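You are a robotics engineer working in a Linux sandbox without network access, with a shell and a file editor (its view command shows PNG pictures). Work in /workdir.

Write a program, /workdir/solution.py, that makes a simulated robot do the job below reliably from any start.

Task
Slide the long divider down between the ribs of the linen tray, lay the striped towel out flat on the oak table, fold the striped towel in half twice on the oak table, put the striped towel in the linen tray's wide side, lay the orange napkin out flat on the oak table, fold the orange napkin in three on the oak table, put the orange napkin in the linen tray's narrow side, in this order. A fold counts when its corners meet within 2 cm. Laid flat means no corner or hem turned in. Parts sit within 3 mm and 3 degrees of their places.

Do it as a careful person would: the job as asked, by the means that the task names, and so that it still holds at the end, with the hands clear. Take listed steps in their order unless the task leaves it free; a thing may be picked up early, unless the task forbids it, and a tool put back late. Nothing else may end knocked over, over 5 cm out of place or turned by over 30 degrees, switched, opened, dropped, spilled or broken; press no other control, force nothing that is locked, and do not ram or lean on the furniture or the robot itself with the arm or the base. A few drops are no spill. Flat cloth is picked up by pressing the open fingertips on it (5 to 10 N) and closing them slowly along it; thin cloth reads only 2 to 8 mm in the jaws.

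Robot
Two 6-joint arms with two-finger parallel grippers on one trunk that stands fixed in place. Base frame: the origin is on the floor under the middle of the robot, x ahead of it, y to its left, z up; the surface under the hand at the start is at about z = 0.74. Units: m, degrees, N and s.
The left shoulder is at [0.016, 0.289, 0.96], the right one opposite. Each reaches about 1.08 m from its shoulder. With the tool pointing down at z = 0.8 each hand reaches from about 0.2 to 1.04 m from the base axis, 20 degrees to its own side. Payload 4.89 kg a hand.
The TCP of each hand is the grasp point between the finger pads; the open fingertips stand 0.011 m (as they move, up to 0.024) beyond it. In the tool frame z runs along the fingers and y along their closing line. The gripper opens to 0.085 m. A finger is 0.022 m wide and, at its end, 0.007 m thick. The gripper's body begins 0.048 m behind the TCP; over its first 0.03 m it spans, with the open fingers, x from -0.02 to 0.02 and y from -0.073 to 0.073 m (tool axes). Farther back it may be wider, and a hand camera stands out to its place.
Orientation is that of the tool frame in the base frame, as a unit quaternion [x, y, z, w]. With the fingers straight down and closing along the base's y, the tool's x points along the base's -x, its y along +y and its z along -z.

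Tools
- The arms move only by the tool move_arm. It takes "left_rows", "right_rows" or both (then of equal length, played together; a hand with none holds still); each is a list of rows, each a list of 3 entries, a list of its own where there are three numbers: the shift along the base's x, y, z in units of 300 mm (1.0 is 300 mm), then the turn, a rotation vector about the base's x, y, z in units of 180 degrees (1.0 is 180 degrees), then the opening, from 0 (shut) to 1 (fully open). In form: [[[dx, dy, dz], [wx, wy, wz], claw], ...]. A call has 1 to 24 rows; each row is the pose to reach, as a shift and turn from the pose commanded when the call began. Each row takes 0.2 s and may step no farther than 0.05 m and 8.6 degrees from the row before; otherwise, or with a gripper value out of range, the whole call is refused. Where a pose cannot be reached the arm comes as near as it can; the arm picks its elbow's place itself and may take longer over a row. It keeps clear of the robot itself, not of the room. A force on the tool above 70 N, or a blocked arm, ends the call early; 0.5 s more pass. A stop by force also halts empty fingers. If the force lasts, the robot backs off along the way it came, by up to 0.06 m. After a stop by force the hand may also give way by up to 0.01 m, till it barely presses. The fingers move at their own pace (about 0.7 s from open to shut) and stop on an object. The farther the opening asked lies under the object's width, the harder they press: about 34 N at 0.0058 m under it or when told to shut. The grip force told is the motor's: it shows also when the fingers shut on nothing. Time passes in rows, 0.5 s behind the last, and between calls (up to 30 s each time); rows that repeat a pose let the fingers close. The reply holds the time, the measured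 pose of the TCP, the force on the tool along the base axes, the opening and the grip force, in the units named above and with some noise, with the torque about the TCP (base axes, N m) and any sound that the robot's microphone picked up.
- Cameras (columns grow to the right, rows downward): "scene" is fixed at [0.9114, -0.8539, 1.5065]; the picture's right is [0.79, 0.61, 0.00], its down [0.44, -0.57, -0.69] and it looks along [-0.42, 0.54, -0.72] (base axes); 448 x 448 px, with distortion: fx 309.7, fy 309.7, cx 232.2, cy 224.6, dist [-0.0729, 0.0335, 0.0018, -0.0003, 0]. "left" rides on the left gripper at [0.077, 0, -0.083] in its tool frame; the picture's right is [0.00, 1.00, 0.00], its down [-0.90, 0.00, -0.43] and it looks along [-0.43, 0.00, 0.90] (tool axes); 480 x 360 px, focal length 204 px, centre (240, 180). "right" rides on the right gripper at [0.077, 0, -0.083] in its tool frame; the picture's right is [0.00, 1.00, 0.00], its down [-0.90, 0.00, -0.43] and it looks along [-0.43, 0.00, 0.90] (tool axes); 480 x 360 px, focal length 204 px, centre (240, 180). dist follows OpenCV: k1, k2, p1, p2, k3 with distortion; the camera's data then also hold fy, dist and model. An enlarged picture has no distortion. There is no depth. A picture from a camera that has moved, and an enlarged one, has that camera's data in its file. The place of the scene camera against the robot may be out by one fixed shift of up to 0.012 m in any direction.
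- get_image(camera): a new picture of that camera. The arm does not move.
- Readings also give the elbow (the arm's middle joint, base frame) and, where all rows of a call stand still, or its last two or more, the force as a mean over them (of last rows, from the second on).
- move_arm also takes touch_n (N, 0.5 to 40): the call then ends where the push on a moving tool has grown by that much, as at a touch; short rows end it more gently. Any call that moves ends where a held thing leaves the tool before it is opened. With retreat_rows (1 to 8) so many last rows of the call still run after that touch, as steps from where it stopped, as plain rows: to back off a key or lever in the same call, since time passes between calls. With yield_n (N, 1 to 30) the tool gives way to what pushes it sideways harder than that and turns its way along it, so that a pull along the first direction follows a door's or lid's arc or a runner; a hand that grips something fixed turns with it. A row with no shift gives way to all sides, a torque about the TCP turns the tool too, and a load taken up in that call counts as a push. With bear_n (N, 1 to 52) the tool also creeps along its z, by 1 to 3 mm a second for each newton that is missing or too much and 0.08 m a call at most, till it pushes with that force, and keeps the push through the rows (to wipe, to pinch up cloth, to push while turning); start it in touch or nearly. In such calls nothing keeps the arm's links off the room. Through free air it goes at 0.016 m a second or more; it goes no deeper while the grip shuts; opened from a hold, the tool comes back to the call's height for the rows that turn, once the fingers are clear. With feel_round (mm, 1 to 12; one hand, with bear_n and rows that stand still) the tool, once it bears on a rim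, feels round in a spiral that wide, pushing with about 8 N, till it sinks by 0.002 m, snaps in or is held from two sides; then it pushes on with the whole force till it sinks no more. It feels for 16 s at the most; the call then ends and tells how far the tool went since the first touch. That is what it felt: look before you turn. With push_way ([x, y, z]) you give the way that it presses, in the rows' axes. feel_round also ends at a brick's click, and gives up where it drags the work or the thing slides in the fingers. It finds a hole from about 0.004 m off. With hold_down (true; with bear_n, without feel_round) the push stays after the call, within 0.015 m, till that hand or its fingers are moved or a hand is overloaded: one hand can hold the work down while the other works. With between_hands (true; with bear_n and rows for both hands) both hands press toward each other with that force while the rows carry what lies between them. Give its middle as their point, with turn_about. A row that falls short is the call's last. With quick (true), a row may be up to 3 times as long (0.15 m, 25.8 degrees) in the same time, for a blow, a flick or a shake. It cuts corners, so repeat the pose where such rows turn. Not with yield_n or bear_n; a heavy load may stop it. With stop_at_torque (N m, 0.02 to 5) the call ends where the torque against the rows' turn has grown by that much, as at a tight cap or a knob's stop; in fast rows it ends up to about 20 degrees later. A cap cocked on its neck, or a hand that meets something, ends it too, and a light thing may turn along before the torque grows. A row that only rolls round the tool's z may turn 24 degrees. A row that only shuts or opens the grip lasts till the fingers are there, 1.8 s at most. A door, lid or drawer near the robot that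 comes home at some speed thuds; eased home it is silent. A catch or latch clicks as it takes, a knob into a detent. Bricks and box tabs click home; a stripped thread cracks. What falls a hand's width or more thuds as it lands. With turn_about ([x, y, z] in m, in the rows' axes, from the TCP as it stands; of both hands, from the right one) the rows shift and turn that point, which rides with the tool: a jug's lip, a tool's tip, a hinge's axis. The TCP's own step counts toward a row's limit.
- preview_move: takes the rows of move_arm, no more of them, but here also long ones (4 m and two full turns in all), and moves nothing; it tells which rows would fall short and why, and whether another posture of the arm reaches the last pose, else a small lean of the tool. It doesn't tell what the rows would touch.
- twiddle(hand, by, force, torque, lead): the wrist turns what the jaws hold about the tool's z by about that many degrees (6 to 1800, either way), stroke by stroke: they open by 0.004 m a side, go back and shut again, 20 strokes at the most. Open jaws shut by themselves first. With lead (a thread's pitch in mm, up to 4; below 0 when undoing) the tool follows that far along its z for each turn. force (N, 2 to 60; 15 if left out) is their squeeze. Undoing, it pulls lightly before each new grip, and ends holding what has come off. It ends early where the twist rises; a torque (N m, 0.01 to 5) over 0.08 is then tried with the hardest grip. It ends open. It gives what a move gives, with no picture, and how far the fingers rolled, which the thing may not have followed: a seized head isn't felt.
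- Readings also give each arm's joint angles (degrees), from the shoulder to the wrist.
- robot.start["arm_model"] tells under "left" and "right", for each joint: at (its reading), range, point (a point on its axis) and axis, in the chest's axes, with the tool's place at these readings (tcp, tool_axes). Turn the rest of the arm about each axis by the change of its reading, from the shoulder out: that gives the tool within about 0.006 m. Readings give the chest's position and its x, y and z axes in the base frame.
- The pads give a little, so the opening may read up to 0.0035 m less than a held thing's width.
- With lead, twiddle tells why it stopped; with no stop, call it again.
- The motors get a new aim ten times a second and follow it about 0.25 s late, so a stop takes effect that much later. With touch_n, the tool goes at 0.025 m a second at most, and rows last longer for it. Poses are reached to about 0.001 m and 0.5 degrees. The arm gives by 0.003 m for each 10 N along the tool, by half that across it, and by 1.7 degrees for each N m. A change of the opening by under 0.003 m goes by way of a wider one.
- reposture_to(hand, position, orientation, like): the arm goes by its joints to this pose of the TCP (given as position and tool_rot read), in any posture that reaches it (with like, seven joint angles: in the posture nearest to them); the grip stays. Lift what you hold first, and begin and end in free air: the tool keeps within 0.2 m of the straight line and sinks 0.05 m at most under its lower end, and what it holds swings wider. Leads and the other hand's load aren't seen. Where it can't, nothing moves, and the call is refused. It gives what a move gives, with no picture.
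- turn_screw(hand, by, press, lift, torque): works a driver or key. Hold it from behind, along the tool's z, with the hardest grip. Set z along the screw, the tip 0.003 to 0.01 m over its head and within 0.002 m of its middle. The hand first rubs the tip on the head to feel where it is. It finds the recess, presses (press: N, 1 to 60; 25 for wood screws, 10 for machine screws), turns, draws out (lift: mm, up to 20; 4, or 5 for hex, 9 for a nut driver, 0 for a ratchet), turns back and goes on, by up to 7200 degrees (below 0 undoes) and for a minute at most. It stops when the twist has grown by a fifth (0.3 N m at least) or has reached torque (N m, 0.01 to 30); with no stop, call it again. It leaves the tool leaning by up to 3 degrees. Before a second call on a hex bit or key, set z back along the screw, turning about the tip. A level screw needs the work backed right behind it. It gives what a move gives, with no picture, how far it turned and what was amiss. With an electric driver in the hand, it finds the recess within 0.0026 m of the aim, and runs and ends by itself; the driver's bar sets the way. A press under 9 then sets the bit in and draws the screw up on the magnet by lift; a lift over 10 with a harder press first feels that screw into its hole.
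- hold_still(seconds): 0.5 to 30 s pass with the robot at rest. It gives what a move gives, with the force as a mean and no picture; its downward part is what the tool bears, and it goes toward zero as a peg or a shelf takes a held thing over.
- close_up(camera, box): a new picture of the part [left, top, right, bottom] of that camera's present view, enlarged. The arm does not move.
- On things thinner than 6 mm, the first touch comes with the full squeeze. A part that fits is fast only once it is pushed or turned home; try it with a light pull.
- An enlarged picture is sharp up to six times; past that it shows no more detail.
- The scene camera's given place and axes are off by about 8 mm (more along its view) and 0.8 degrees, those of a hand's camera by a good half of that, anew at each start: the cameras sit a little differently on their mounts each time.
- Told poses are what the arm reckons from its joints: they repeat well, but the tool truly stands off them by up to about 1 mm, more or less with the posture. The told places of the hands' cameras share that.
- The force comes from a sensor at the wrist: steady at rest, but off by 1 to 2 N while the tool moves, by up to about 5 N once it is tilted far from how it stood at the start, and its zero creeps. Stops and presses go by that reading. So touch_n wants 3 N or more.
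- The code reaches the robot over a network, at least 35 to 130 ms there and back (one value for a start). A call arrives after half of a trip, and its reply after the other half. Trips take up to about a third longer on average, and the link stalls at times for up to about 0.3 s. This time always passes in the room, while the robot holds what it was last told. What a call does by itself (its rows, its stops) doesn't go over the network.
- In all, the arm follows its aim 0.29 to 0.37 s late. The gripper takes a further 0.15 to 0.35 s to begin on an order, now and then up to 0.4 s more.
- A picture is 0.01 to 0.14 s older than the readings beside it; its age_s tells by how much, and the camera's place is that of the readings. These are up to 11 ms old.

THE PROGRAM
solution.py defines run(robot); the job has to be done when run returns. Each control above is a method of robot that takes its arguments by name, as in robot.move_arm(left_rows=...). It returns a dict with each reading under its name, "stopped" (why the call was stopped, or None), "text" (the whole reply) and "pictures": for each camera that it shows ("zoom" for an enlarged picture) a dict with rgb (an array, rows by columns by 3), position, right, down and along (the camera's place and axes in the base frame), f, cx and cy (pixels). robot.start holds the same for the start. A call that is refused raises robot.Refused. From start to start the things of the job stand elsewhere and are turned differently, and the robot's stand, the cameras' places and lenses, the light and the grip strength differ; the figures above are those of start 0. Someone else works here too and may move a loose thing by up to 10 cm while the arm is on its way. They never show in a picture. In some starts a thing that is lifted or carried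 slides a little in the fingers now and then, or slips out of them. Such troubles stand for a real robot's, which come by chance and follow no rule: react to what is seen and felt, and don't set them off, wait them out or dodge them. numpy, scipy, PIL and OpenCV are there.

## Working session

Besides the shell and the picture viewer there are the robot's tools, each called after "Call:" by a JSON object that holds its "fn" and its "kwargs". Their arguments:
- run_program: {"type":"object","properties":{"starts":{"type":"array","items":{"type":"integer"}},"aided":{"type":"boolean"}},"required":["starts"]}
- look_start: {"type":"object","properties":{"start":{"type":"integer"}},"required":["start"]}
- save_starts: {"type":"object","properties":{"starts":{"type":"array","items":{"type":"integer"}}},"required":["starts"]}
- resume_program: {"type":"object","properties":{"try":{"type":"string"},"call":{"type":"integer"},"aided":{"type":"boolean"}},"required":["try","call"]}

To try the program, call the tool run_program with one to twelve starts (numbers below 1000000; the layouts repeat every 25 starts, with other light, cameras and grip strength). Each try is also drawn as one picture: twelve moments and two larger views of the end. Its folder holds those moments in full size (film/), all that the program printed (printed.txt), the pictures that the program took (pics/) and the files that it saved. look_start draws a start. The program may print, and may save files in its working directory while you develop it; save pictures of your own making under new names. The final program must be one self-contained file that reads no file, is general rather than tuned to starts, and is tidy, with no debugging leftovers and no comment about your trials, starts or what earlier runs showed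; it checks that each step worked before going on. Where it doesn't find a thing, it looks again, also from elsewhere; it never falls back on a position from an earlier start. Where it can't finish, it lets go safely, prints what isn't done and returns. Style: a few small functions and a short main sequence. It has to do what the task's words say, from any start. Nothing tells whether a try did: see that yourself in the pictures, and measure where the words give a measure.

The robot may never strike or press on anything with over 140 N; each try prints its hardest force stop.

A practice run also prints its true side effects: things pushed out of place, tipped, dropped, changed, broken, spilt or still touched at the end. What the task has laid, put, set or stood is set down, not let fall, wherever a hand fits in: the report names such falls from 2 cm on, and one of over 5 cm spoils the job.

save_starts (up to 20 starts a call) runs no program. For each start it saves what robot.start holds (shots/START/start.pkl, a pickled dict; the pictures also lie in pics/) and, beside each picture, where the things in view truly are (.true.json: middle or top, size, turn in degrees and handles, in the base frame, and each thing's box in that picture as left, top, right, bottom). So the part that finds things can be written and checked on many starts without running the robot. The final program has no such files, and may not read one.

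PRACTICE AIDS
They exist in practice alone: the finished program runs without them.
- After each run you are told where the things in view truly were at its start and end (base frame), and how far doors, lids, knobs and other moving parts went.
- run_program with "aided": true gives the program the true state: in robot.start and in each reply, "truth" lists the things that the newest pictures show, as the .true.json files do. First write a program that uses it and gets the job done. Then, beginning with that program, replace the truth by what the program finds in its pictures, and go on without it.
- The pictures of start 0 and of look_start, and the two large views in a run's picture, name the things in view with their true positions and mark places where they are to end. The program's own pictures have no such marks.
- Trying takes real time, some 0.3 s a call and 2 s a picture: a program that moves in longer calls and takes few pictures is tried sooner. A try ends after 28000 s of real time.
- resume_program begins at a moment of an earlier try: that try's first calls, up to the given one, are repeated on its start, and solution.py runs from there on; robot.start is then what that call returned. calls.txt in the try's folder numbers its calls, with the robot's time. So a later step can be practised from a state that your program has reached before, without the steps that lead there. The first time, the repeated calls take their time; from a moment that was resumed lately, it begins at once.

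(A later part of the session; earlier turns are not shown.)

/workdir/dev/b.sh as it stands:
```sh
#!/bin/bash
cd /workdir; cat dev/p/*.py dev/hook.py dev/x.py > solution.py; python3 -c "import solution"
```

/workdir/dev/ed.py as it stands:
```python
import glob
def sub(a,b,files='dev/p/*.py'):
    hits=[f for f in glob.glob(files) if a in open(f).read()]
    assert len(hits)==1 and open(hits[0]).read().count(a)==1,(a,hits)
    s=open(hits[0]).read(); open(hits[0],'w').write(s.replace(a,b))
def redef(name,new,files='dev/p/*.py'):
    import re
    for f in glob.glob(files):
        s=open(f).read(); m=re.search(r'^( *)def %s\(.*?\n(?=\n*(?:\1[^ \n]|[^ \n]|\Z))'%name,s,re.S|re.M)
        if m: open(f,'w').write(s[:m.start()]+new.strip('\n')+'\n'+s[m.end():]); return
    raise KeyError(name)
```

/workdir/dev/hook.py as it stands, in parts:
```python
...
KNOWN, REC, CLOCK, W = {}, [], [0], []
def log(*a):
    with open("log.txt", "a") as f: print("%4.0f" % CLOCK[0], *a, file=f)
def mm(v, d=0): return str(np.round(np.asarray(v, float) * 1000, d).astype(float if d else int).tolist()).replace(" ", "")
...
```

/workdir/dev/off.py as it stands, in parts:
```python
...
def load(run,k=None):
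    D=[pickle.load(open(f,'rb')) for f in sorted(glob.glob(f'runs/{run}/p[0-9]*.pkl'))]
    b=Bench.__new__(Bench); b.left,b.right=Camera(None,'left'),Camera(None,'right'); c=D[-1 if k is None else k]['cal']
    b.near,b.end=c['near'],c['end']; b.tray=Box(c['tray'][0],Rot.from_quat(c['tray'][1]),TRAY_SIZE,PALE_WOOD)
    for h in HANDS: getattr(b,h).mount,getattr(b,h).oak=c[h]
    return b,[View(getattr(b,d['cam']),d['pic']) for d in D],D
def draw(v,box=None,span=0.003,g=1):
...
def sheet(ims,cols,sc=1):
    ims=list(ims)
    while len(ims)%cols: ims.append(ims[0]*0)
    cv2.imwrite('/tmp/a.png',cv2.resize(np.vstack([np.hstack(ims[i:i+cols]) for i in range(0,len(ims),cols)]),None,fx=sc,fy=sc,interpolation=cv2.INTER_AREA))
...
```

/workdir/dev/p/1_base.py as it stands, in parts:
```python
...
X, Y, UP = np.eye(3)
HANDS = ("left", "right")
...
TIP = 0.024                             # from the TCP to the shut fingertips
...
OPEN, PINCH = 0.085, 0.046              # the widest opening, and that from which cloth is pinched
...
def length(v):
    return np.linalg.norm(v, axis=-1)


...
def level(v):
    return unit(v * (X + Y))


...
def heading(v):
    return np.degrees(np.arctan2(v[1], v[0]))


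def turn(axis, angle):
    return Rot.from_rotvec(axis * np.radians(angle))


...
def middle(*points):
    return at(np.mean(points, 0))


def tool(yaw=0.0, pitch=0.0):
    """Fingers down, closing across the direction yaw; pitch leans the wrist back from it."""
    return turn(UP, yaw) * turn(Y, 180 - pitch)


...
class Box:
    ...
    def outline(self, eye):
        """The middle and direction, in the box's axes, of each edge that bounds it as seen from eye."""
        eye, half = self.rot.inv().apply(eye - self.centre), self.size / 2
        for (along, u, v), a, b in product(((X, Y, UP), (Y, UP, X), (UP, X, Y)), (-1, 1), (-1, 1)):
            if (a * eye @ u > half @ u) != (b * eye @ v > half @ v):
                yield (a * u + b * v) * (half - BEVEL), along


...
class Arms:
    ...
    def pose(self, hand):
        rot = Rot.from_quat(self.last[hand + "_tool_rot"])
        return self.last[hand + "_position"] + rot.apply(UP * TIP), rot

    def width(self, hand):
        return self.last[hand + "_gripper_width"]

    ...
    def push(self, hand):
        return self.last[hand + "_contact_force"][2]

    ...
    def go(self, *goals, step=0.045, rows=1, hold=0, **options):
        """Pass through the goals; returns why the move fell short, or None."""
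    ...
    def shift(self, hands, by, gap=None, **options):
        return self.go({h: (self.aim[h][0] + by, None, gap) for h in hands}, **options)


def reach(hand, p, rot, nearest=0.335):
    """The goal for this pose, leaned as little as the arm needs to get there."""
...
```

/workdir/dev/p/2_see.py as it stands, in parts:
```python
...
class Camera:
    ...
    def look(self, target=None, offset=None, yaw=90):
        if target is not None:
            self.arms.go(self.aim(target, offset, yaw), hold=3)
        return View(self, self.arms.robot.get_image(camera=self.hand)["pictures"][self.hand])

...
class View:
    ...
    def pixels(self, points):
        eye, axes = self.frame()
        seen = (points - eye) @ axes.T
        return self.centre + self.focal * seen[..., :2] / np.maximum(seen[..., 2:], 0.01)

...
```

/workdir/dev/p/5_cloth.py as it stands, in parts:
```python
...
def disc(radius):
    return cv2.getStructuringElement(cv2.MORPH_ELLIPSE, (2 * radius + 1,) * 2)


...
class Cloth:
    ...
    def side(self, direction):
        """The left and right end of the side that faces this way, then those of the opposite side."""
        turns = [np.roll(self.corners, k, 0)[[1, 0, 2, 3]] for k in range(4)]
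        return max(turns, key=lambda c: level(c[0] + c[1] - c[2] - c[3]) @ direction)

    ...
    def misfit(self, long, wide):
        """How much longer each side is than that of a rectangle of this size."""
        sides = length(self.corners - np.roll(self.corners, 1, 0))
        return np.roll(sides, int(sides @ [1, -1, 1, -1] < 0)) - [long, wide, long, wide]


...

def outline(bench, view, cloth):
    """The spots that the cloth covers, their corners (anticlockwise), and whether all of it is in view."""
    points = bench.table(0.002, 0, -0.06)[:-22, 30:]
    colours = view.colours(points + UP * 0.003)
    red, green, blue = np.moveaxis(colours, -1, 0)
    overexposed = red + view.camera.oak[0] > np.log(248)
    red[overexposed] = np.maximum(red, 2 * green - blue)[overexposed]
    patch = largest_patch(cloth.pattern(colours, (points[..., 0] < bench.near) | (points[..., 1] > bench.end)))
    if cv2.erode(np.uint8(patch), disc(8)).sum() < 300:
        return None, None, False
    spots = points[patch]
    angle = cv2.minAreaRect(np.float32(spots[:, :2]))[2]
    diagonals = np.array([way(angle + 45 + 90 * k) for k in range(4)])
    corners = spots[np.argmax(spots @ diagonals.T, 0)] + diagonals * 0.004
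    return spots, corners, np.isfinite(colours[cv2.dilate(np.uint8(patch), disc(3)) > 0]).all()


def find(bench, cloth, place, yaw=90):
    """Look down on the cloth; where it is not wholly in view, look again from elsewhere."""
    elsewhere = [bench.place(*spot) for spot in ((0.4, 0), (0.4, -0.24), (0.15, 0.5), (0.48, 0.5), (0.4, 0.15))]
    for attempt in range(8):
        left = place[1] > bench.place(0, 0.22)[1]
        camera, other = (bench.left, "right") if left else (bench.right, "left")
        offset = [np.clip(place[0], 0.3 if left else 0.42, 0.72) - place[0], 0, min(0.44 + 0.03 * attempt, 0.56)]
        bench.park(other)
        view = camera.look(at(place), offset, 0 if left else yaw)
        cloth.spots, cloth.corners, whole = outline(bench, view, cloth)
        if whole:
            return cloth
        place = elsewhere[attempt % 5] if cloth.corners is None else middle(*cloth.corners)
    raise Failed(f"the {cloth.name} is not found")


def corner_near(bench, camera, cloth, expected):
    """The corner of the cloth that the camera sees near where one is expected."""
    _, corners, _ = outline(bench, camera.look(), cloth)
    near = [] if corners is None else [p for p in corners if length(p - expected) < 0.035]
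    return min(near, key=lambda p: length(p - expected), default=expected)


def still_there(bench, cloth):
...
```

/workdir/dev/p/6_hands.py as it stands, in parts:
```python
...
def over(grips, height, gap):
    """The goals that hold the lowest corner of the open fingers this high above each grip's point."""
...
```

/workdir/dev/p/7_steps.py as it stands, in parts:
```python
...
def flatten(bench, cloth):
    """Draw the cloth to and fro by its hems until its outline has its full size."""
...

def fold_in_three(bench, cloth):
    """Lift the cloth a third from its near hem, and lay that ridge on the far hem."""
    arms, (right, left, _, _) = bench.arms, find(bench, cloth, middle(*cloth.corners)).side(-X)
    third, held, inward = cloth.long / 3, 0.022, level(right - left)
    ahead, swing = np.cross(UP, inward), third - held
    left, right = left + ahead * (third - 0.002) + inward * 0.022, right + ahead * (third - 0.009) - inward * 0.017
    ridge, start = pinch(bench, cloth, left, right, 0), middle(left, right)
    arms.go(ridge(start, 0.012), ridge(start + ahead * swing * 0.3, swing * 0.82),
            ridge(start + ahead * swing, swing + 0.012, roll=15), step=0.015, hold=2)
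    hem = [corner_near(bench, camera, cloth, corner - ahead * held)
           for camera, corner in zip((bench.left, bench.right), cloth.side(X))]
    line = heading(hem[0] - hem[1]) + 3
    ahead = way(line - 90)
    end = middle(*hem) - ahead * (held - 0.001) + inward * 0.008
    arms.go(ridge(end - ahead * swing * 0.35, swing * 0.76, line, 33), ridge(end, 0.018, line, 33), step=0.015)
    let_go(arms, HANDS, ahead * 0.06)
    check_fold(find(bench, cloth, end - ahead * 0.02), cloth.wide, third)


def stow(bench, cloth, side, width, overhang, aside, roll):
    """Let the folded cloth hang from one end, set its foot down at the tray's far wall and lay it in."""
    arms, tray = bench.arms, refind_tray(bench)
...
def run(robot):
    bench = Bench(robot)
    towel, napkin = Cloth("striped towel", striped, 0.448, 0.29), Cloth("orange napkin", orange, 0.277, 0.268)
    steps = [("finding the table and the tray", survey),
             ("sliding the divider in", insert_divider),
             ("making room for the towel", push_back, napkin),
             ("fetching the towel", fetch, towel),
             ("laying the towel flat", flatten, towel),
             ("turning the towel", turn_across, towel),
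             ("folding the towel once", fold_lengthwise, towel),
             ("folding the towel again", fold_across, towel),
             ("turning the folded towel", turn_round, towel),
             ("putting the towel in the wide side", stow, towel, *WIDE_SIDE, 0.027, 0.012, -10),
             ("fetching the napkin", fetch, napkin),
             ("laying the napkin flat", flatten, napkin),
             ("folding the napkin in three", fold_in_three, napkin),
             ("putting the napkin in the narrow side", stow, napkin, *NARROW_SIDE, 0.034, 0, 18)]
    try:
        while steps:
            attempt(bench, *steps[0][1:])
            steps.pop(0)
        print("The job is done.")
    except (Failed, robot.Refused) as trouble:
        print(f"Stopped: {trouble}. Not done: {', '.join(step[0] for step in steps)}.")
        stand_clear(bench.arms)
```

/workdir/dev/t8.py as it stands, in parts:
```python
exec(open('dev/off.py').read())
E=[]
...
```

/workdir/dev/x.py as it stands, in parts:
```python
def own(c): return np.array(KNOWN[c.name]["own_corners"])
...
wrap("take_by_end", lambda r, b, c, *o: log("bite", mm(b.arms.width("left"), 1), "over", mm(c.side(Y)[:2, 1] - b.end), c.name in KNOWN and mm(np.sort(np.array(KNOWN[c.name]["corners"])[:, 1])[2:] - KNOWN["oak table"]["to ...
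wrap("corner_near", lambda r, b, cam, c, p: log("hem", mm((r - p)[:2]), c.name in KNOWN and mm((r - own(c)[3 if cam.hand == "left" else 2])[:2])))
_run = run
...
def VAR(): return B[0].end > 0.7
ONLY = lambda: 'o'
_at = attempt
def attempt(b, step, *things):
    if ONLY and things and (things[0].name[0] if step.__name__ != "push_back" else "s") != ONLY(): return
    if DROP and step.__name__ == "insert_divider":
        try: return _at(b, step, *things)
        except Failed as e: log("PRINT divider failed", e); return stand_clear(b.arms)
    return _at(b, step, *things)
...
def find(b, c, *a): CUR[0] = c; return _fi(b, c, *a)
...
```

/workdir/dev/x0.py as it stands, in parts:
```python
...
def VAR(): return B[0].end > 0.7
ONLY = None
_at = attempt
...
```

```bash
cd /workdir && cat dev/off.py && cat > /tmp/h.py <<'E'
exec(open('dev/off.py').read())
ims=[]
for run in sys.argv[1:]:
    b,V,D=load(run)
    for k in range(len(D)):
        if 'corner_near' in D[k]['who']:
            c=Cloth("orange napkin", orange, 0.277, 0.268)
            spots,corners,_=outline(b,V[k],c)
            a=draw(V[k],g=0.8).copy()
            if corners is not None:
                for p in V[k].pixels(spots[::7]): a[int(p[1])%360,int(p[0])%480]=(255,255,255)
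                for p in V[k].pixels(corners): cv2.circle(a,tuple(p.astype(int)),3,(255,0,0),1)
            cv2.putText(a,run,(3,14),0,.5,(255,255,255),1); ims.append(a)
sheet(ims,4)
E
python3 /tmp/h.py 062_start26 064_start27 064_start29 064_start40
```

```text
import pickle,glob,time,os,sys
exec(''.join(open(f).read() for f in sorted(glob.glob('dev/p/*.py'))))
np.set_printoptions(precision=1,suppress=True,linewidth=200)
def load(run,k=None):
    D=[pickle.load(open(f,'rb')) for f in sorted(glob.glob(f'runs/{run}/p[0-9]*.pkl'))]
    b=Bench.__new__(Bench); b.left,b.right=Camera(None,'left'),Camera(None,'right'); c=D[-1 if k is None else k]['cal']
    b.near,b.end=c['near'],c['end']; b.tray=Box(c['tray'][0],Rot.from_quat(c['tray'][1]),TRAY_SIZE,PALE_WOOD)
    for h in HANDS: getattr(b,h).mount,getattr(b,h).oak=c[h]
    return b,[View(getattr(b,d['cam']),d['pic']) for d in D],D
def draw(v,box=None,span=0.003,g=1):
    a=np.ascontiguousarray((255*(v.rgb/255)**g).astype(np.uint8)[...,::-1])
    if box is None: return a
    for c,al in box.outline(v.frame()[0]):
        p=v.pixels(box.point(c+np.outer(np.linspace(-.5,.5,40),al*box.size)))
        for q in p: cv2.circle(a,tuple(np.clip(q*16,-1e5,1e5).astype(int)),8,(255,255,0),-1,cv2.LINE_AA,4)
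    for m in edge_marks(v,box,span)[0]:
        cv2.circle(a,tuple(((v.centre+v.focal*m[2,:2]/m[2,2])*16).astype(int)),16,(0,0,255),-1,cv2.LINE_AA,4)
    return a
def sheet(ims,cols,sc=1):
    ims=list(ims)
    while len(ims)%cols: ims.append(ims[0]*0)
    cv2.imwrite('/tmp/a.png',cv2.resize(np.vstack([np.hstack(ims[i:i+cols]) for i in range(0,len(ims),cols)]),None,fx=sc,fy=sc,interpolation=cv2.INTER_AREA))
if os.path.exists('/tmp/a.png'): os.remove('/tmp/a.png')
class Replay:
    def __init__(s,run,k=0): s.D=[pickle.load(open(f,'rb')) for f in sorted(glob.glob(f'runs/{run}/p[0-9]*.pkl'))]; s.k=k; s.robot=s; s.T={x['name']:x for d in s.D[:3] for x in d['truth'] or []}
    def go(s,*a,**k): pass
    shift=go
    def get_image(s,camera,**k): s.k+=1; p=s.D[s.k-1]['pic']; return dict(pictures={camera:p,'zoom':p})
    close_up=get_image
def replay(run):
    b=Bench.__new__(Bench); b.arms=Replay(run); b.left,b.right=Camera(b.arms,'left'),Camera(b.arms,'right'); return b
```

View /tmp/a.png

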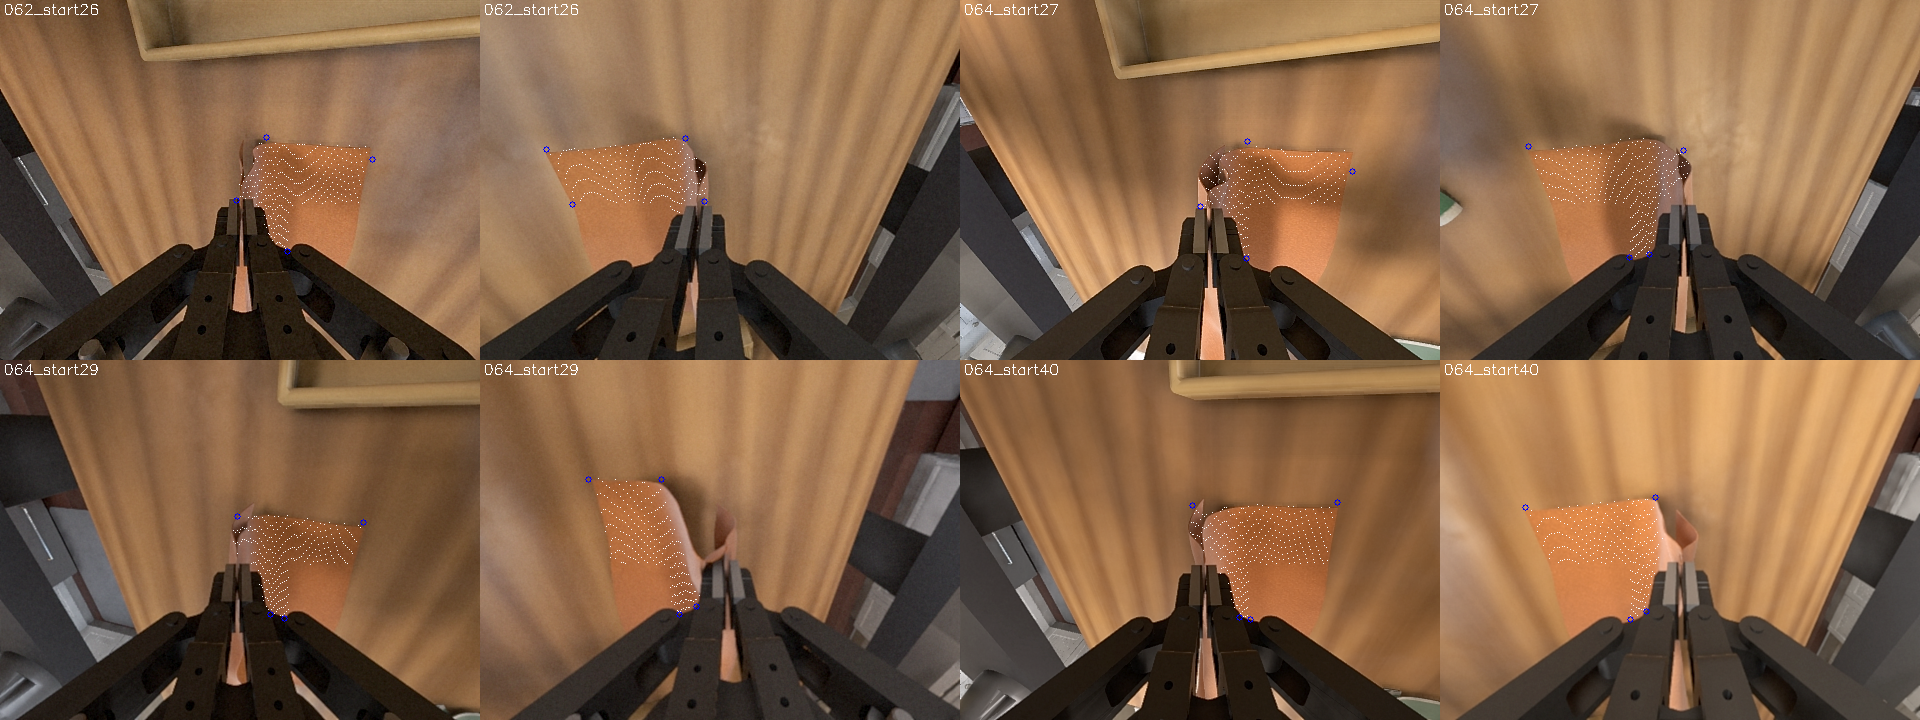

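```bash
cd /workdir && python3 - <<'E'
exec(open('dev/ed.py').read())
redef('corner_near','''
def corner_near(bench, camera, cloth, expected):
    """The corner of the cloth that the camera sees near where one is expected."""
    spots, outward = outline(bench, camera.look(), cloth)[0], level(expected - middle(*cloth.corners))
    seen = expected if spots is None else spots[np.argmax(spots @ outward)] + outward * 0.003
    return seen if length(seen - expected) < 0.04 else expected
''')
s=open('dev/x0.py').read().replace("ONLY = None","ONLY = lambda: 'o'")
s=s.replace("    return _at(b, step, *things)","""    if step.__name__ in ("insert_divider", "stow"): return
    return _at(b, step, *things)""")
s+='''
_press = press
def wrench(arms, h):
    rot = arms.pose(h)[1]; f = np.array(arms.last[h + "_contact_force"]); m = np.array(arms.last[h + "_moment"]) - np.cross(rot.apply(UP * TIP), f)
    return np.r_[rot.inv().apply(f), rot.inv().apply(m) * 1000]
def press(arms, grips, gap):
    if gap != PINCH: return _press(arms, grips, gap)
    arms.go(over(grips, 0.025, gap), hold=3); free = {h: wrench(arms, h) for h in grips}
    r = _press(arms, grips, gap)
    def show(tag): log("MOM", tag, *(np.round(wrench(arms, h) - free[h], 1) for h in grips))
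    show("pressed"); arms.shift(grips, 0, hold=3); show("held")
    A = dict(arms.aim)
    for a in (0.5, -0.5, 0):
        arms.go({h: (A[h][0], A[h][1] * turn(X, a)) for h in grips}, hold=3); show(a)
    return r
'''
open('dev/x.py','w').write(s)
E
bash dev/b.sh
```

```text
(no output)
```

Call:
{"fn": "run_program", "kwargs": {"starts": [29,33,26,31,40,28], "aided": true}}

```text
start 29: the program ran to its end; ended at 228 s after 136 calls; force stops 0; side effects: none; picture: runs/065_start29/film.png
truly, at the start (base frame, m): linen tray middle [0.746, 0.24, 0.762], turned -91.0 degrees; long divider middle [0.794, 0.512, 0.777], turned 10.0 degrees; striped towel middle [0.931, -0.379, 0.745], its own corners [[0.862, -0.232, 0.741], [0.838, -0.513, 0.741], [1.039, -0.526, 0.741], [1.032, -0.24, 0.741]], 48% lying open; oak table top [0.73, 0.07, 0.74], turned -90.0 degrees; linen tray's wide side top [0.747, 0.311, 0.745], turned -91.0 degrees; orange napkin middle [0.899, -0.093, 0.744], its own corners [[0.763, -0.097, 0.741], [1.018, -0.153, 0.741], [1.043, -0.026, 0.741], [0.78, -0.009, 0.741]], 52% lying open; linen tray's narrow side top [0.745, 0.139, 0.745], turned -91.0 degrees
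truly, at the end (base frame, m): linen tray middle [0.746, 0.24, 0.762], turned -91.0 degrees; long divider middle [0.794, 0.512, 0.777], turned 10.0 degrees; striped towel middle [0.928, -0.38, 0.746], its own corners [[0.79, -0.259, 0.741], [0.838, -0.514, 0.741], [1.039, -0.526, 0.741], [1.032, -0.24, 0.741]], 50% lying open; oak table top [0.73, 0.07, 0.74], turned -90.0 degrees; linen tray's wide side top [0.747, 0.311, 0.745], turned -91.0 degrees; orange napkin middle [0.599, -0.153, 0.746], its own corners [[0.55, -0.019, 0.755], [0.566, -0.286, 0.761], [0.65, -0.286, 0.741], [0.634, -0.013, 0.741]], 35% lying open; linen tray's narrow side top [0.745, 0.139, 0.745], turned -91.0 degrees; divider stand middle [0.794, 0.512, 0.755], turned 10.0 degrees
Trying again: the orange napkin is not pinched well.
The job is done.

start 33: the program ran to its end; ended at 210 s after 139 calls; force stops 0; side effects: none; picture: runs/065_start33/film.png
truly, at the start (base frame, m): linen tray middle [0.687, 0.227, 0.762], turned -91.0 degrees; long divider middle [0.716, 0.472, 0.777], turned 5.0 degrees; striped towel middle [0.834, -0.377, 0.745], its own corners [[0.768, -0.229, 0.741], [0.738, -0.511, 0.741], [0.938, -0.527, 0.741], [0.939, -0.241, 0.741]], 48% lying open; oak table top [0.63, 0.07, 0.74], turned -90.0 degrees; linen tray's wide side top [0.688, 0.298, 0.745], turned -91.0 degrees; orange napkin middle [0.799, -0.108, 0.744], its own corners [[0.672, -0.161, 0.741], [0.93, -0.124, 0.741], [0.912, 0.003, 0.741], [0.659, -0.069, 0.741]], 52% lying open; linen tray's narrow side top [0.686, 0.126, 0.745], turned -91.0 degrees
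truly, at the end (base frame, m): linen tray middle [0.687, 0.227, 0.762], turned -91.0 degrees; long divider middle [0.716, 0.472, 0.777], turned 5.0 degrees; striped towel middle [0.831, -0.378, 0.745], its own corners [[0.731, -0.235, 0.741], [0.738, -0.511, 0.741], [0.938, -0.527, 0.741], [0.939, -0.241, 0.741]], 49% lying open; oak table top [0.63, 0.07, 0.74], turned -90.0 degrees; linen tray's wide side top [0.688, 0.298, 0.745], turned -91.0 degrees; orange napkin middle [0.599, -0.157, 0.744], its own corners [[0.545, -0.024, 0.75], [0.566, -0.292, 0.757], [0.663, -0.291, 0.741], [0.639, -0.019, 0.741]], 40% lying open; linen tray's narrow side top [0.686, 0.126, 0.745], turned -91.0 degrees; divider stand middle [0.716, 0.472, 0.755], turned 5.0 degrees
Trying again: the orange napkin has been moved.
Trying again: the orange napkin has been moved.
Trying again: the orange napkin has been moved.
The job is done.

start 26: the program ran to its end; ended at 227 s after 136 calls; force stops 0; side effects: none; picture: runs/065_start26/film.png
truly, at the start (base frame, m): linen tray middle [0.653, 0.242, 0.762], turned -90.0 degrees; long divider middle [0.712, 0.519, 0.777], turned 11.0 degrees; striped towel middle [0.779, -0.384, 0.745], its own corners [[0.71, -0.237, 0.741], [0.686, -0.52, 0.741], [0.887, -0.532, 0.741], [0.881, -0.245, 0.741]], 48% lying open; oak table top [0.63, 0.07, 0.74], turned -90.0 degrees; linen tray's wide side top [0.653, 0.313, 0.745], turned -90.0 degrees; orange napkin middle [0.841, -0.096, 0.744], its own corners [[0.729, -0.174, 0.741], [0.974, -0.082, 0.741], [0.927, 0.037, 0.741], [0.696, -0.088, 0.741]], 53% lying open; linen tray's narrow side top [0.654, 0.141, 0.745], turned -90.0 degrees
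truly, at the end (base frame, m): linen tray middle [0.653, 0.242, 0.762], turned -90.0 degrees; long divider middle [0.712, 0.519, 0.777], turned 11.0 degrees; striped towel middle [0.775, -0.386, 0.746], its own corners [[0.645, -0.267, 0.743], [0.692, -0.523, 0.741], [0.887, -0.532, 0.741], [0.881, -0.245, 0.741]], 51% lying open; oak table top [0.63, 0.07, 0.74], turned -90.0 degrees; linen tray's wide side top [0.653, 0.313, 0.745], turned -90.0 degrees; orange napkin middle [0.596, -0.152, 0.743], its own corners [[0.535, -0.019, 0.749], [0.569, -0.285, 0.759], [0.647, -0.284, 0.741], [0.634, -0.016, 0.741]], 38% lying open; linen tray's narrow side top [0.654, 0.141, 0.745], turned -90.0 degrees; divider stand middle [0.712, 0.519, 0.755], turned 11.0 degrees
The job is done.

start 31: the program ran to its end; ended at 183 s after 118 calls; force stops 0; side effects: none; picture: runs/065_start31/film.png
truly, at the start (base frame, m): linen tray middle [0.73, 0.33, 0.762], turned -86.0 degrees; long divider middle [0.768, 0.616, 0.777], turned -11.0 degrees; striped towel middle [0.824, -0.284, 0.745], its own corners [[0.755, -0.138, 0.741], [0.735, -0.422, 0.741], [0.937, -0.428, 0.741], [0.922, -0.143, 0.741]], 49% lying open; oak table top [0.68, 0.17, 0.74], turned -90.0 degrees; linen tray's wide side top [0.725, 0.401, 0.745], turned -86.0 degrees; orange napkin middle [0.839, -0.003, 0.744], its own corners [[0.724, -0.08, 0.741], [0.972, 0.007, 0.741], [0.927, 0.129, 0.741], [0.694, 0.008, 0.741]], 52% lying open; linen tray's narrow side top [0.737, 0.229, 0.745], turned -86.0 degrees
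truly, at the end (base frame, m): linen tray middle [0.73, 0.33, 0.762], turned -86.0 degrees; long divider middle [0.768, 0.616, 0.777], turned -11.0 degrees; striped towel middle [0.822, -0.285, 0.744], its own corners [[0.756, -0.138, 0.741], [0.735, -0.423, 0.741], [0.937, -0.428, 0.741], [0.922, -0.143, 0.741]], 50% lying open; oak table top [0.68, 0.17, 0.74], turned -90.0 degrees; linen tray's wide side top [0.725, 0.401, 0.745], turned -86.0 degrees; orange napkin middle [0.6, -0.059, 0.744], its own corners [[0.545, 0.073, 0.755], [0.562, -0.193, 0.755], [0.656, -0.194, 0.741], [0.646, 0.077, 0.741]], 40% lying open; linen tray's narrow side top [0.737, 0.229, 0.745], turned -86.0 degrees; divider stand middle [0.768, 0.616, 0.755], turned -11.0 degrees
The job is done.

start 40: the program ran to its end; ended at 166 s after 109 calls; force stops 0; side effects: none; picture: runs/065_start40/film.png
truly, at the start (base frame, m): linen tray middle [0.715, 0.288, 0.762], turned -93.0 degrees; long divider middle [0.733, 0.567, 0.777], turned 6.0 degrees; striped towel middle [0.849, -0.331, 0.745], its own corners [[0.78, -0.185, 0.741], [0.757, -0.467, 0.741], [0.959, -0.478, 0.741], [0.95, -0.192, 0.741]], 49% lying open; oak table top [0.68, 0.12, 0.74], turned -90.0 degrees; linen tray's wide side top [0.718, 0.359, 0.745], turned -93.0 degrees; orange napkin middle [0.835, -0.08, 0.744], its own corners [[0.707, -0.131, 0.741], [0.967, -0.097, 0.741], [0.949, 0.03, 0.741], [0.695, -0.039, 0.741]], 52% lying open; linen tray's narrow side top [0.71, 0.187, 0.745], turned -93.0 degrees; divider stand middle [0.733, 0.567, 0.755], turned 6.0 degrees
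truly, at the end (base frame, m): linen tray middle [0.715, 0.288, 0.762], turned -93.0 degrees; long divider middle [0.733, 0.567, 0.777], turned 6.0 degrees; striped towel middle [0.848, -0.332, 0.745], its own corners [[0.754, -0.19, 0.741], [0.757, -0.467, 0.741], [0.959, -0.478, 0.741], [0.95, -0.192, 0.741]], 49% lying open; oak table top [0.68, 0.12, 0.74], turned -90.0 degrees; linen tray's wide side top [0.718, 0.359, 0.745], turned -93.0 degrees; orange napkin middle [0.601, -0.106, 0.744], its own corners [[0.546, 0.027, 0.757], [0.563, -0.241, 0.757], [0.655, -0.243, 0.741], [0.647, 0.029, 0.741]], 39% lying open; linen tray's narrow side top [0.71, 0.187, 0.745], turned -93.0 degrees; divider stand middle [0.733, 0.567, 0.755], turned 6.0 degrees
The job is done.

start 28: the program ran to its end; ended at 171 s after 107 calls; force stops 0; side effects: none; picture: runs/065_start28/film.png
truly, at the start (base frame, m): linen tray middle [0.657, 0.279, 0.762], turned -91.0 degrees; long divider middle [0.694, 0.562, 0.777], turned 5.0 degrees; striped towel middle [0.84, -0.324, 0.745], its own corners [[0.772, -0.177, 0.741], [0.748, -0.461, 0.741], [0.951, -0.47, 0.741], [0.941, -0.185, 0.741]], 49% lying open; oak table top [0.63, 0.12, 0.74], turned -90.0 degrees; linen tray's wide side top [0.658, 0.35, 0.745], turned -91.0 degrees; orange napkin middle [0.801, -0.022, 0.744], its own corners [[0.676, -0.074, 0.741], [0.933, -0.03, 0.741], [0.906, 0.095, 0.741], [0.658, 0.006, 0.741]], 52% lying open; linen tray's narrow side top [0.655, 0.178, 0.745], turned -91.0 degrees; divider stand middle [0.694, 0.562, 0.755], turned 5.0 degrees
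truly, at the end (base frame, m): linen tray middle [0.657, 0.279, 0.762], turned -91.0 degrees; long divider middle [0.694, 0.562, 0.777], turned 5.0 degrees; striped towel middle [0.838, -0.325, 0.745], its own corners [[0.745, -0.183, 0.741], [0.749, -0.461, 0.741], [0.951, -0.47, 0.741], [0.941, -0.185, 0.741]], 49% lying open; oak table top [0.63, 0.12, 0.74], turned -90.0 degrees; linen tray's wide side top [0.658, 0.35, 0.745], turned -91.0 degrees; orange napkin middle [0.603, -0.111, 0.744], its own corners [[0.544, 0.021, 0.763], [0.573, -0.243, 0.756], [0.664, -0.245, 0.741], [0.64, 0.026, 0.741]], 39% lying open; linen tray's narrow side top [0.655, 0.178, 0.745], turned -91.0 degrees; divider stand middle [0.694, 0.562, 0.755], turned 5.0 degrees
The job is done.
```

```bash
cd /workdir; for d in runs/065*; do echo $d; grep -E "MOM|hem|pinch|DONE fold" $d/log.txt; done
```

```text
runs/065_start26
 190 MOM pressed [ -0.6  -0.2  -6.9 -35.7 164.4 -18.2] [  -0.6    0.4   -8.4 -199.3   74.    24.9]
 192 MOM held [ -0.3  -0.5  -7.1 -73.  137.7 -16. ] [  -0.8    0.3   -8.  -222.4  128.1   16.3]
 194 MOM 0.5 [  -0.9    0.6   -6.4 -115.9  111.2    8.9] [  -1.2   -0.    -7.9 -239.2  178.2   36.6]
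 196 MOM -0.5 [  0.6  -0.7  -7.6 -85.9  46.1   4.7] [  0.6  -1.3  -6.9 -80.3  85.    4.1]
 198 MOM 0 [  0.4  -0.3  -6.8 -27.6  70.    1.2] [ -1.8  -0.8  -7.7 -87.3 164.1  25.1]
 210 pinch [2.0,2.0]
 212 hem [5,2] [0,1]
 212 hem [11,-9] [-1,-3]
 227 DONE fold_in_three H[99,78]lat[2,3]in[0,6,3,5]
runs/065_start28
 130 MOM pressed [ -0.7  -0.3  -6.3 115.9 144.4   1.7] [   0.4    0.9   -7.8 -168.1   -4.8    3.5]
 131 MOM held [ -0.5  -0.3  -6.6 124.7 119.9  -8.8] [  -0.2    0.9   -8.1 -165.2   90.    13.8]
 133 MOM 0.5 [ -0.6  -0.2  -7.1  17.5 194.  -11.8] [  -0.1    1.    -8.  -254.1   78.9   18.4]
 134 MOM -0.5 [ -0.2  -0.2  -6.9 308.3 117.5 -11.6] [ -0.3   2.9 -12.9 -76.  129.6  32. ]
 136 MOM 0 [ -1.1  -1.3  -6.3  24.6 254.6  -3.5] [  -0.4    0.9   -7.6 -114.6   73.1   30.2]
 155 pinch [1.9,1.9]
 158 hem [1,2] [-3,4]
 158 hem [-3,-3] [-2,0]
 171 DONE fold_in_three H[96,90]lat[3,10]in[6,6,2,2]
runs/065_start29
 140 MOM pressed [  0.3  -1.4  -7.  -62.1  65.2 -18.2] [ -0.4   0.8  -8.5 -36.1  91.7   4. ]
 142 MOM held [  0.8  -1.4  -6.9 -75.4 -26.6 -27.2] [ -0.5   1.3  -8.6  28.2 123.3  10.4]
 144 MOM 0.5 [   0.    -0.5   -6.5 -187.8  108.1  -19.4] [  -0.2    0.6   -9.1 -291.1   91.    10.7]
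 145 MOM -0.5 [ 0.7 -0.1 -6.7 51.5 70.9 -2.6] [ -0.3   1.   -7.8  92.2 103.9  26. ]
 147 MOM 0 [ -0.1  -0.5  -6.5  38.  179.3   7.1] [ -0.6   1.6  -7.9 -17.9  76.6  24.3]
 172 RAISE pinch Again('the orange napkin is not pinched well') ['[1.6,1.9]', '[62.1,61.3]', '[61.3,60.8]']
 172 PRINT Trying again: the orange napkin is not pinched well.
 194 MOM pressed [  -0.1   -0.7   -7.  -112.5   51.1   17.5] [  -0.5    0.8   -8.6 -104.8   90.8   -0.9]
 195 MOM held [  -0.2   -0.7   -6.7 -121.4   73.7    8.2] [  -0.4    0.8   -8.5 -104.8   90.6   -0.9]
 197 MOM 0.5 [   0.3    0.1   -7.6 -160.2   77.7   -9.1] [   0.5    0.7   -8.5 -288.7   65.9    1.3]
 198 MOM -0.5 [ -1.4  -0.2  -6.6  32.9  20.4 -21. ] [ -0.3   1.2  -7.5 161.9  37.2 -19.3]
 200 MOM 0 [ -0.2  -0.2  -6.6 -81.7  51.5 -23.9] [ -1.    1.   -8.2 -82.  204.6   8.2]
 212 pinch [1.9,1.9]
 215 hem [5,0] [2,0]
 215 hem [1,-5] [0,-2]
 228 DONE fold_in_three H[84,84]lat[-1,5]in[0,3,2,6]
runs/065_start31
 149 MOM pressed [ 0.  -1.3 -7.9 19.3 15.4 -3.5] [ -0.4   1.4  -7.3 188.3 100.2 -12.1]
 150 MOM held [-0.1 -1.3 -8.3 22.2 58.4 -3.6] [ -0.5   1.3  -7.3 176.5 123.2 -21.4]
 152 MOM 0.5 [  -0.4    0.1   -7.9 -100.6   95.5    7.7] [  0.1   1.7  -7.5 -55.   62.7   6.9]
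 154 MOM -0.5 [  0.2   0.4  -8.4 220.1 121.2  14.7] [ -0.1   1.1  -7.1 290.7  57.2  -0.4]
 155 MOM 0 [ -0.8  -0.5  -8.3 -20.7 159.   21. ] [ -0.7   0.5  -7.5 155.4  77.7 -11.3]
 168 pinch [1.9,1.9]
 170 hem [1,1] [-3,1]
 170 hem [-5,-6] [-4,-1]
 183 DONE fold_in_three H[101,94]lat[0,4]in[6,5,-2,-1]
runs/065_start33
 128 RAISE pinch Again('the orange napkin has been moved') ['[80.3,84.0]', '[80.3,84.0]', '[46.2,45.9]']
 142 RAISE pinch Again('the orange napkin has been moved') ['[66.2,66.2]', '[66.2,85.1]', '[46.2,46.2]']
 158 RAISE pinch Again('the orange napkin has been moved') ['[66.2,66.2]', '[66.2,85.1]', '[46.2,46.2]']
 179 MOM pressed [ 0.7 -0.8 -6.9 73.8  8.5 13.3] [   0.8    0.3   -8.  -215.3  -86.    16.4]
 180 MOM held [ 0.5 -0.9 -6.8 53.5 54.6  4.4] [   0.5    0.3   -7.9 -202.8  -39.7   15.5]
 182 MOM 0.5 [  0.1  -0.1  -6.4 -16.3  79.4  10.2] [   0.5    0.6   -8.6 -235.9  -27.5   16.8]
 183 MOM -0.5 [ -0.    0.4  -6.5 165.8  71.9  19.3] [  0.6   1.   -8.4 -16.2 -42.4   3.5]
 185 MOM 0 [ -0.2   0.4  -6.2 177.2  95.5  18.6] [  0.9   0.9  -8.3 -31.1 -89.    4.3]
 194 pinch [4.8,1.9]
 197 hem [1,7] [-2,5]
 197 hem [-3,-4] [-2,-1]
 210 DONE fold_in_three H[94,97]lat[3,8]in[5,-9,1,2]
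runs/065_start40
 128 MOM pressed [-0.  -1.5 -6.7  9.8 88.2 27. ] [ -0.4   2.2  -7.6 167.5 103.3   2.1]
 129 MOM held [ 0.4 -1.4 -6.9 41.9 37.2 25.2] [ -0.5   2.   -7.6 143.4 116.9   3.3]
 131 MOM 0.5 [ -0.   -1.1  -6.7 -98.8 144.   -5.7] [ -0.7   2.   -8.8   4.3 159.    2.2]
 132 MOM -0.5 [ -0.2  -1.8  -8.   96.1 138.6  21.1] [ -0.3   1.2  -8.2 193.3  88.8  -1.3]
 134 MOM 0 [  0.   -2.   -7.2 -24.8  78.3  -1.6] [ 0.5 -0.9 -8.  15.2 86.1 17.3]
 150 pinch [2.1,2.1]
 153 hem [3,3] [-4,3]
 153 hem [-5,-6] [-5,-3]
 166 DONE fold_in_three H[101,92]lat[1,5]in[6,7,-2,-1]
```

```bash
cd /workdir && cat > dev/h.py <<'E'
# python3 dev/h.py who o|s run... : raw views with the outline found
exec(open('dev/off.py').read())
ims=[]
for run in sys.argv[3:]:
    b,V,D=load(run)
    for k in range(len(D)):
        if all(w in D[k]['who'] for w in sys.argv[1].split('+')):
            c=Cloth("orange napkin", orange, 0.277, 0.268) if sys.argv[2]=='o' else Cloth("striped towel", striped, 0.448, 0.29)
            spots,corners,_=outline(b,V[k],c)
            a=draw(V[k],g=0.8).copy()
            if corners is not None:
                for p in V[k].pixels(spots[::7]): a[int(p[1])%360,int(p[0])%480]=(255,255,255)
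                for p in V[k].pixels(corners): cv2.circle(a,tuple(p.astype(int)),3,(255,0,0),1)
            cv2.putText(a,run+' %d'%k,(3,14),0,.5,(255,255,255),1); ims.append(a)
sheet(ims[:12],4)
E
python3 dev/h.py fold_in_three o 065_start33
```

```text
(no output)
```

View /tmp/a.png

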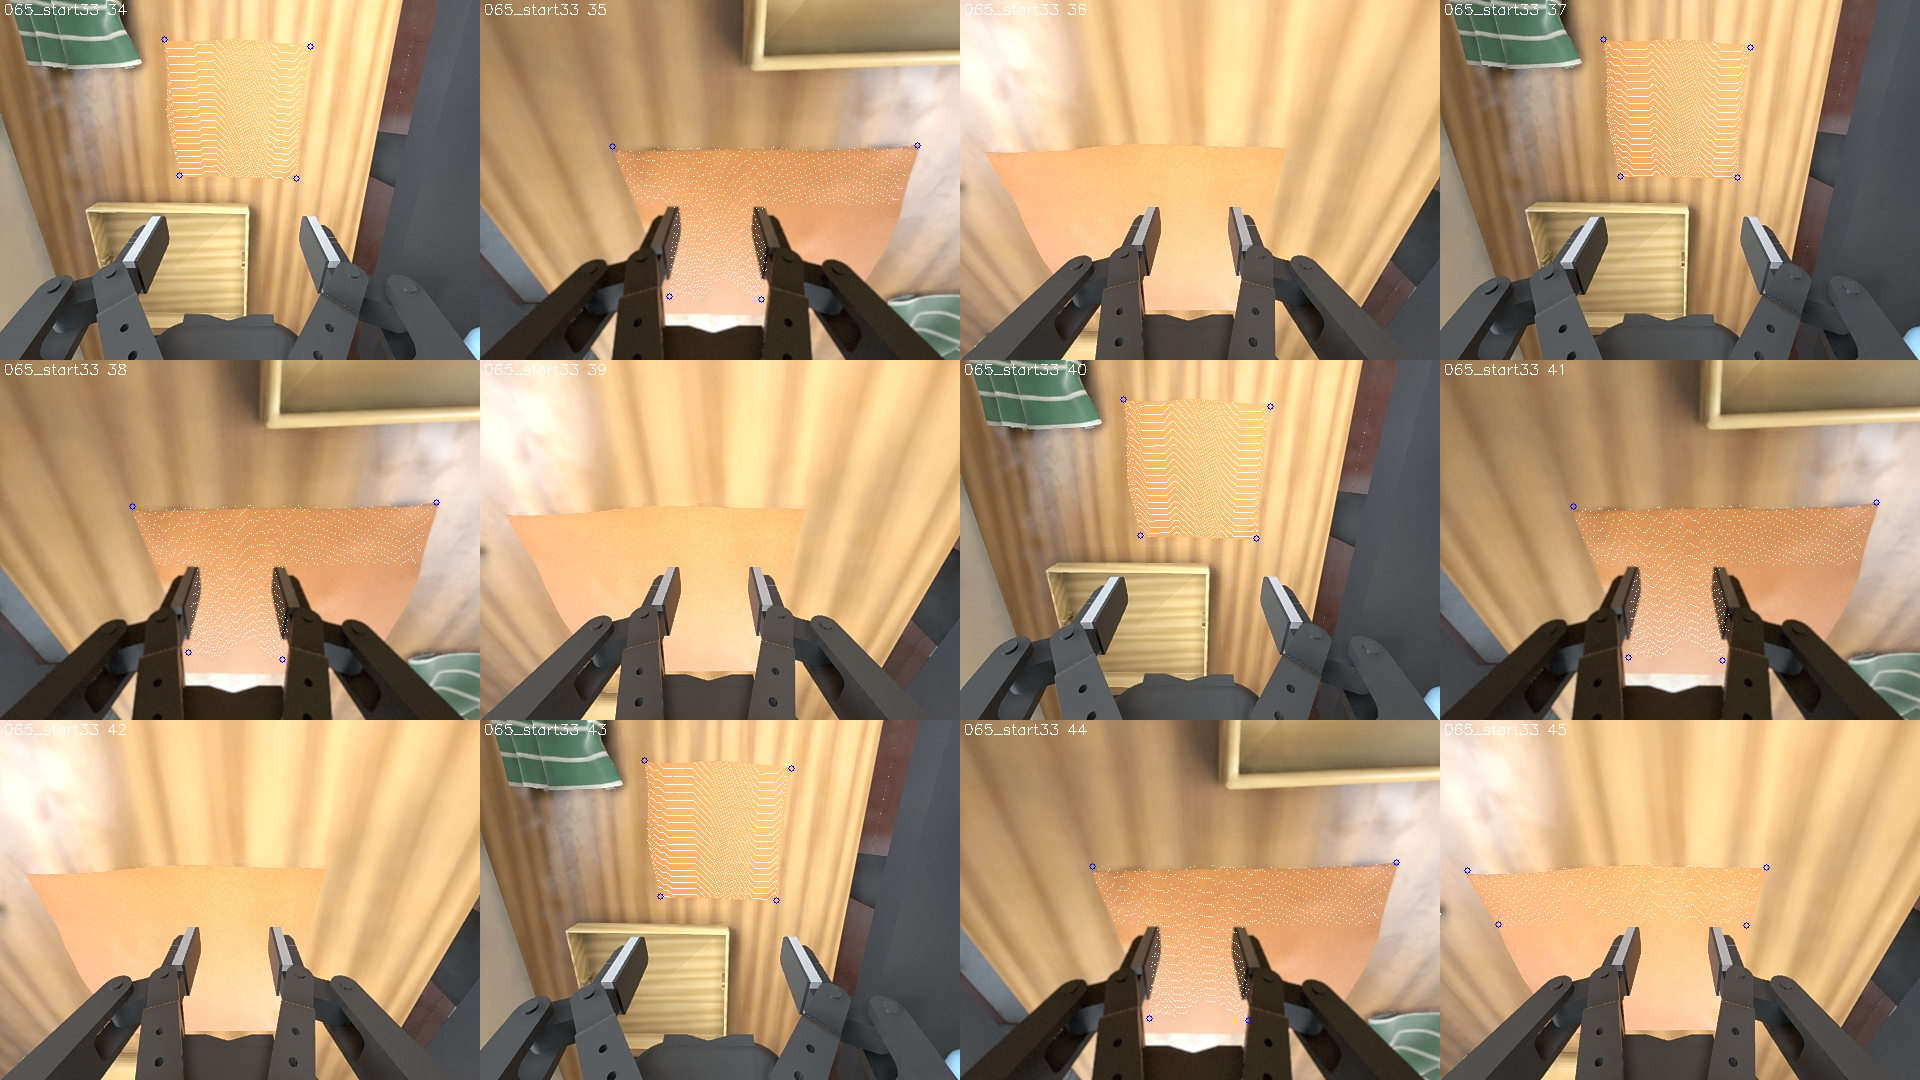

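```bash
cd /workdir && python3 - <<'E'
exec(open('dev/ed.py').read())
sub('''def outline(bench, view, cloth):''','''def outline(bench, view, cloth, least=3):''')
sub('cv2.erode(np.uint8(patch), disc(8)).sum() < 300','cv2.erode(np.uint8(patch), disc(least)).sum() < 300')
sub('whole = outline(bench, view, cloth)','whole = outline(bench, view, cloth, 8)')
s=open('dev/x0.py').read().replace("ONLY = None","ONLY = lambda: 'o'")
s=s.replace("    return _at(b, step, *things)","""    if step.__name__ in ("insert_divider", "stow"): return
    return _at(b, step, *things)""")
s+='''
def fold_in_three(bench, cloth):
    arms = bench.arms; rng = np.random.default_rng(int(bench.end * 1e6))
    for n in range(6):
        G = (0.046, 0.06)[(n + int(bench.end * 1e6)) % 2]
        right, left, _, _ = find(bench, cloth, middle(*cloth.corners)).side(-X); o = own(cloth)
        inward = level(right - left); ahead = np.cross(UP, inward); third = cloth.long / 3
        left, right = left + ahead * (third + rng.uniform(-0.012, 0.008)) + inward * 0.022, right + ahead * (third + rng.uniform(-0.012, 0.008)) - inward * 0.017
        line = heading(left - right)
        grips = {**reach("left", left, tool(line - 180, 4)), **reach("right", right, tool(line, 4))}
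        pressing = press(arms, grips, G); t = CLOCK[0]
        arms.go(pressing(grips, 0.0), rows=8, hold=4); t = CLOCK[0] - t
        F = [arms.push(h) for h in HANDS]
        arms.shift(HANDS, UP * 0.007, hold=1); bench.left.look(); bench.right.look(); q = own(cloth)
        log("EXP", n, mm(G), "t%.0f" % t, len(REC) - 2, *(f"{h[0]} s {mm((p - o[i]) @ ahead)} f {mm((o[j] - p) @ ahead)} in {mm(abs((p - (2 * o[i] + o[j]) / 3) @ inward))} near {mm((q[i] - o[i]) @ ahead)} far {mm((o[j] - q[j]) @ ahead)} w {mm(arms.width(h), 1)} F {f}" for h, p, i, j, f in (("left", left, 0, 3, F[0]), ("right", right, 1, 2, F[1]))))
        arms.go(pressing(grips, 0.0)); arms.go(pressing(grips, G + 0.015), rows=3, hold=1)
        arms.shift(HANDS, UP * 0.09)
        if n < 5:
            find(bench, cloth, middle(*cloth.corners))
            if cloth.misfit(cloth.long, cloth.wide).min() < -0.01: flatten(bench, cloth)
'''
open('dev/x.py','w').write(s)
E
bash dev/b.sh
```

```text
(no output)
```

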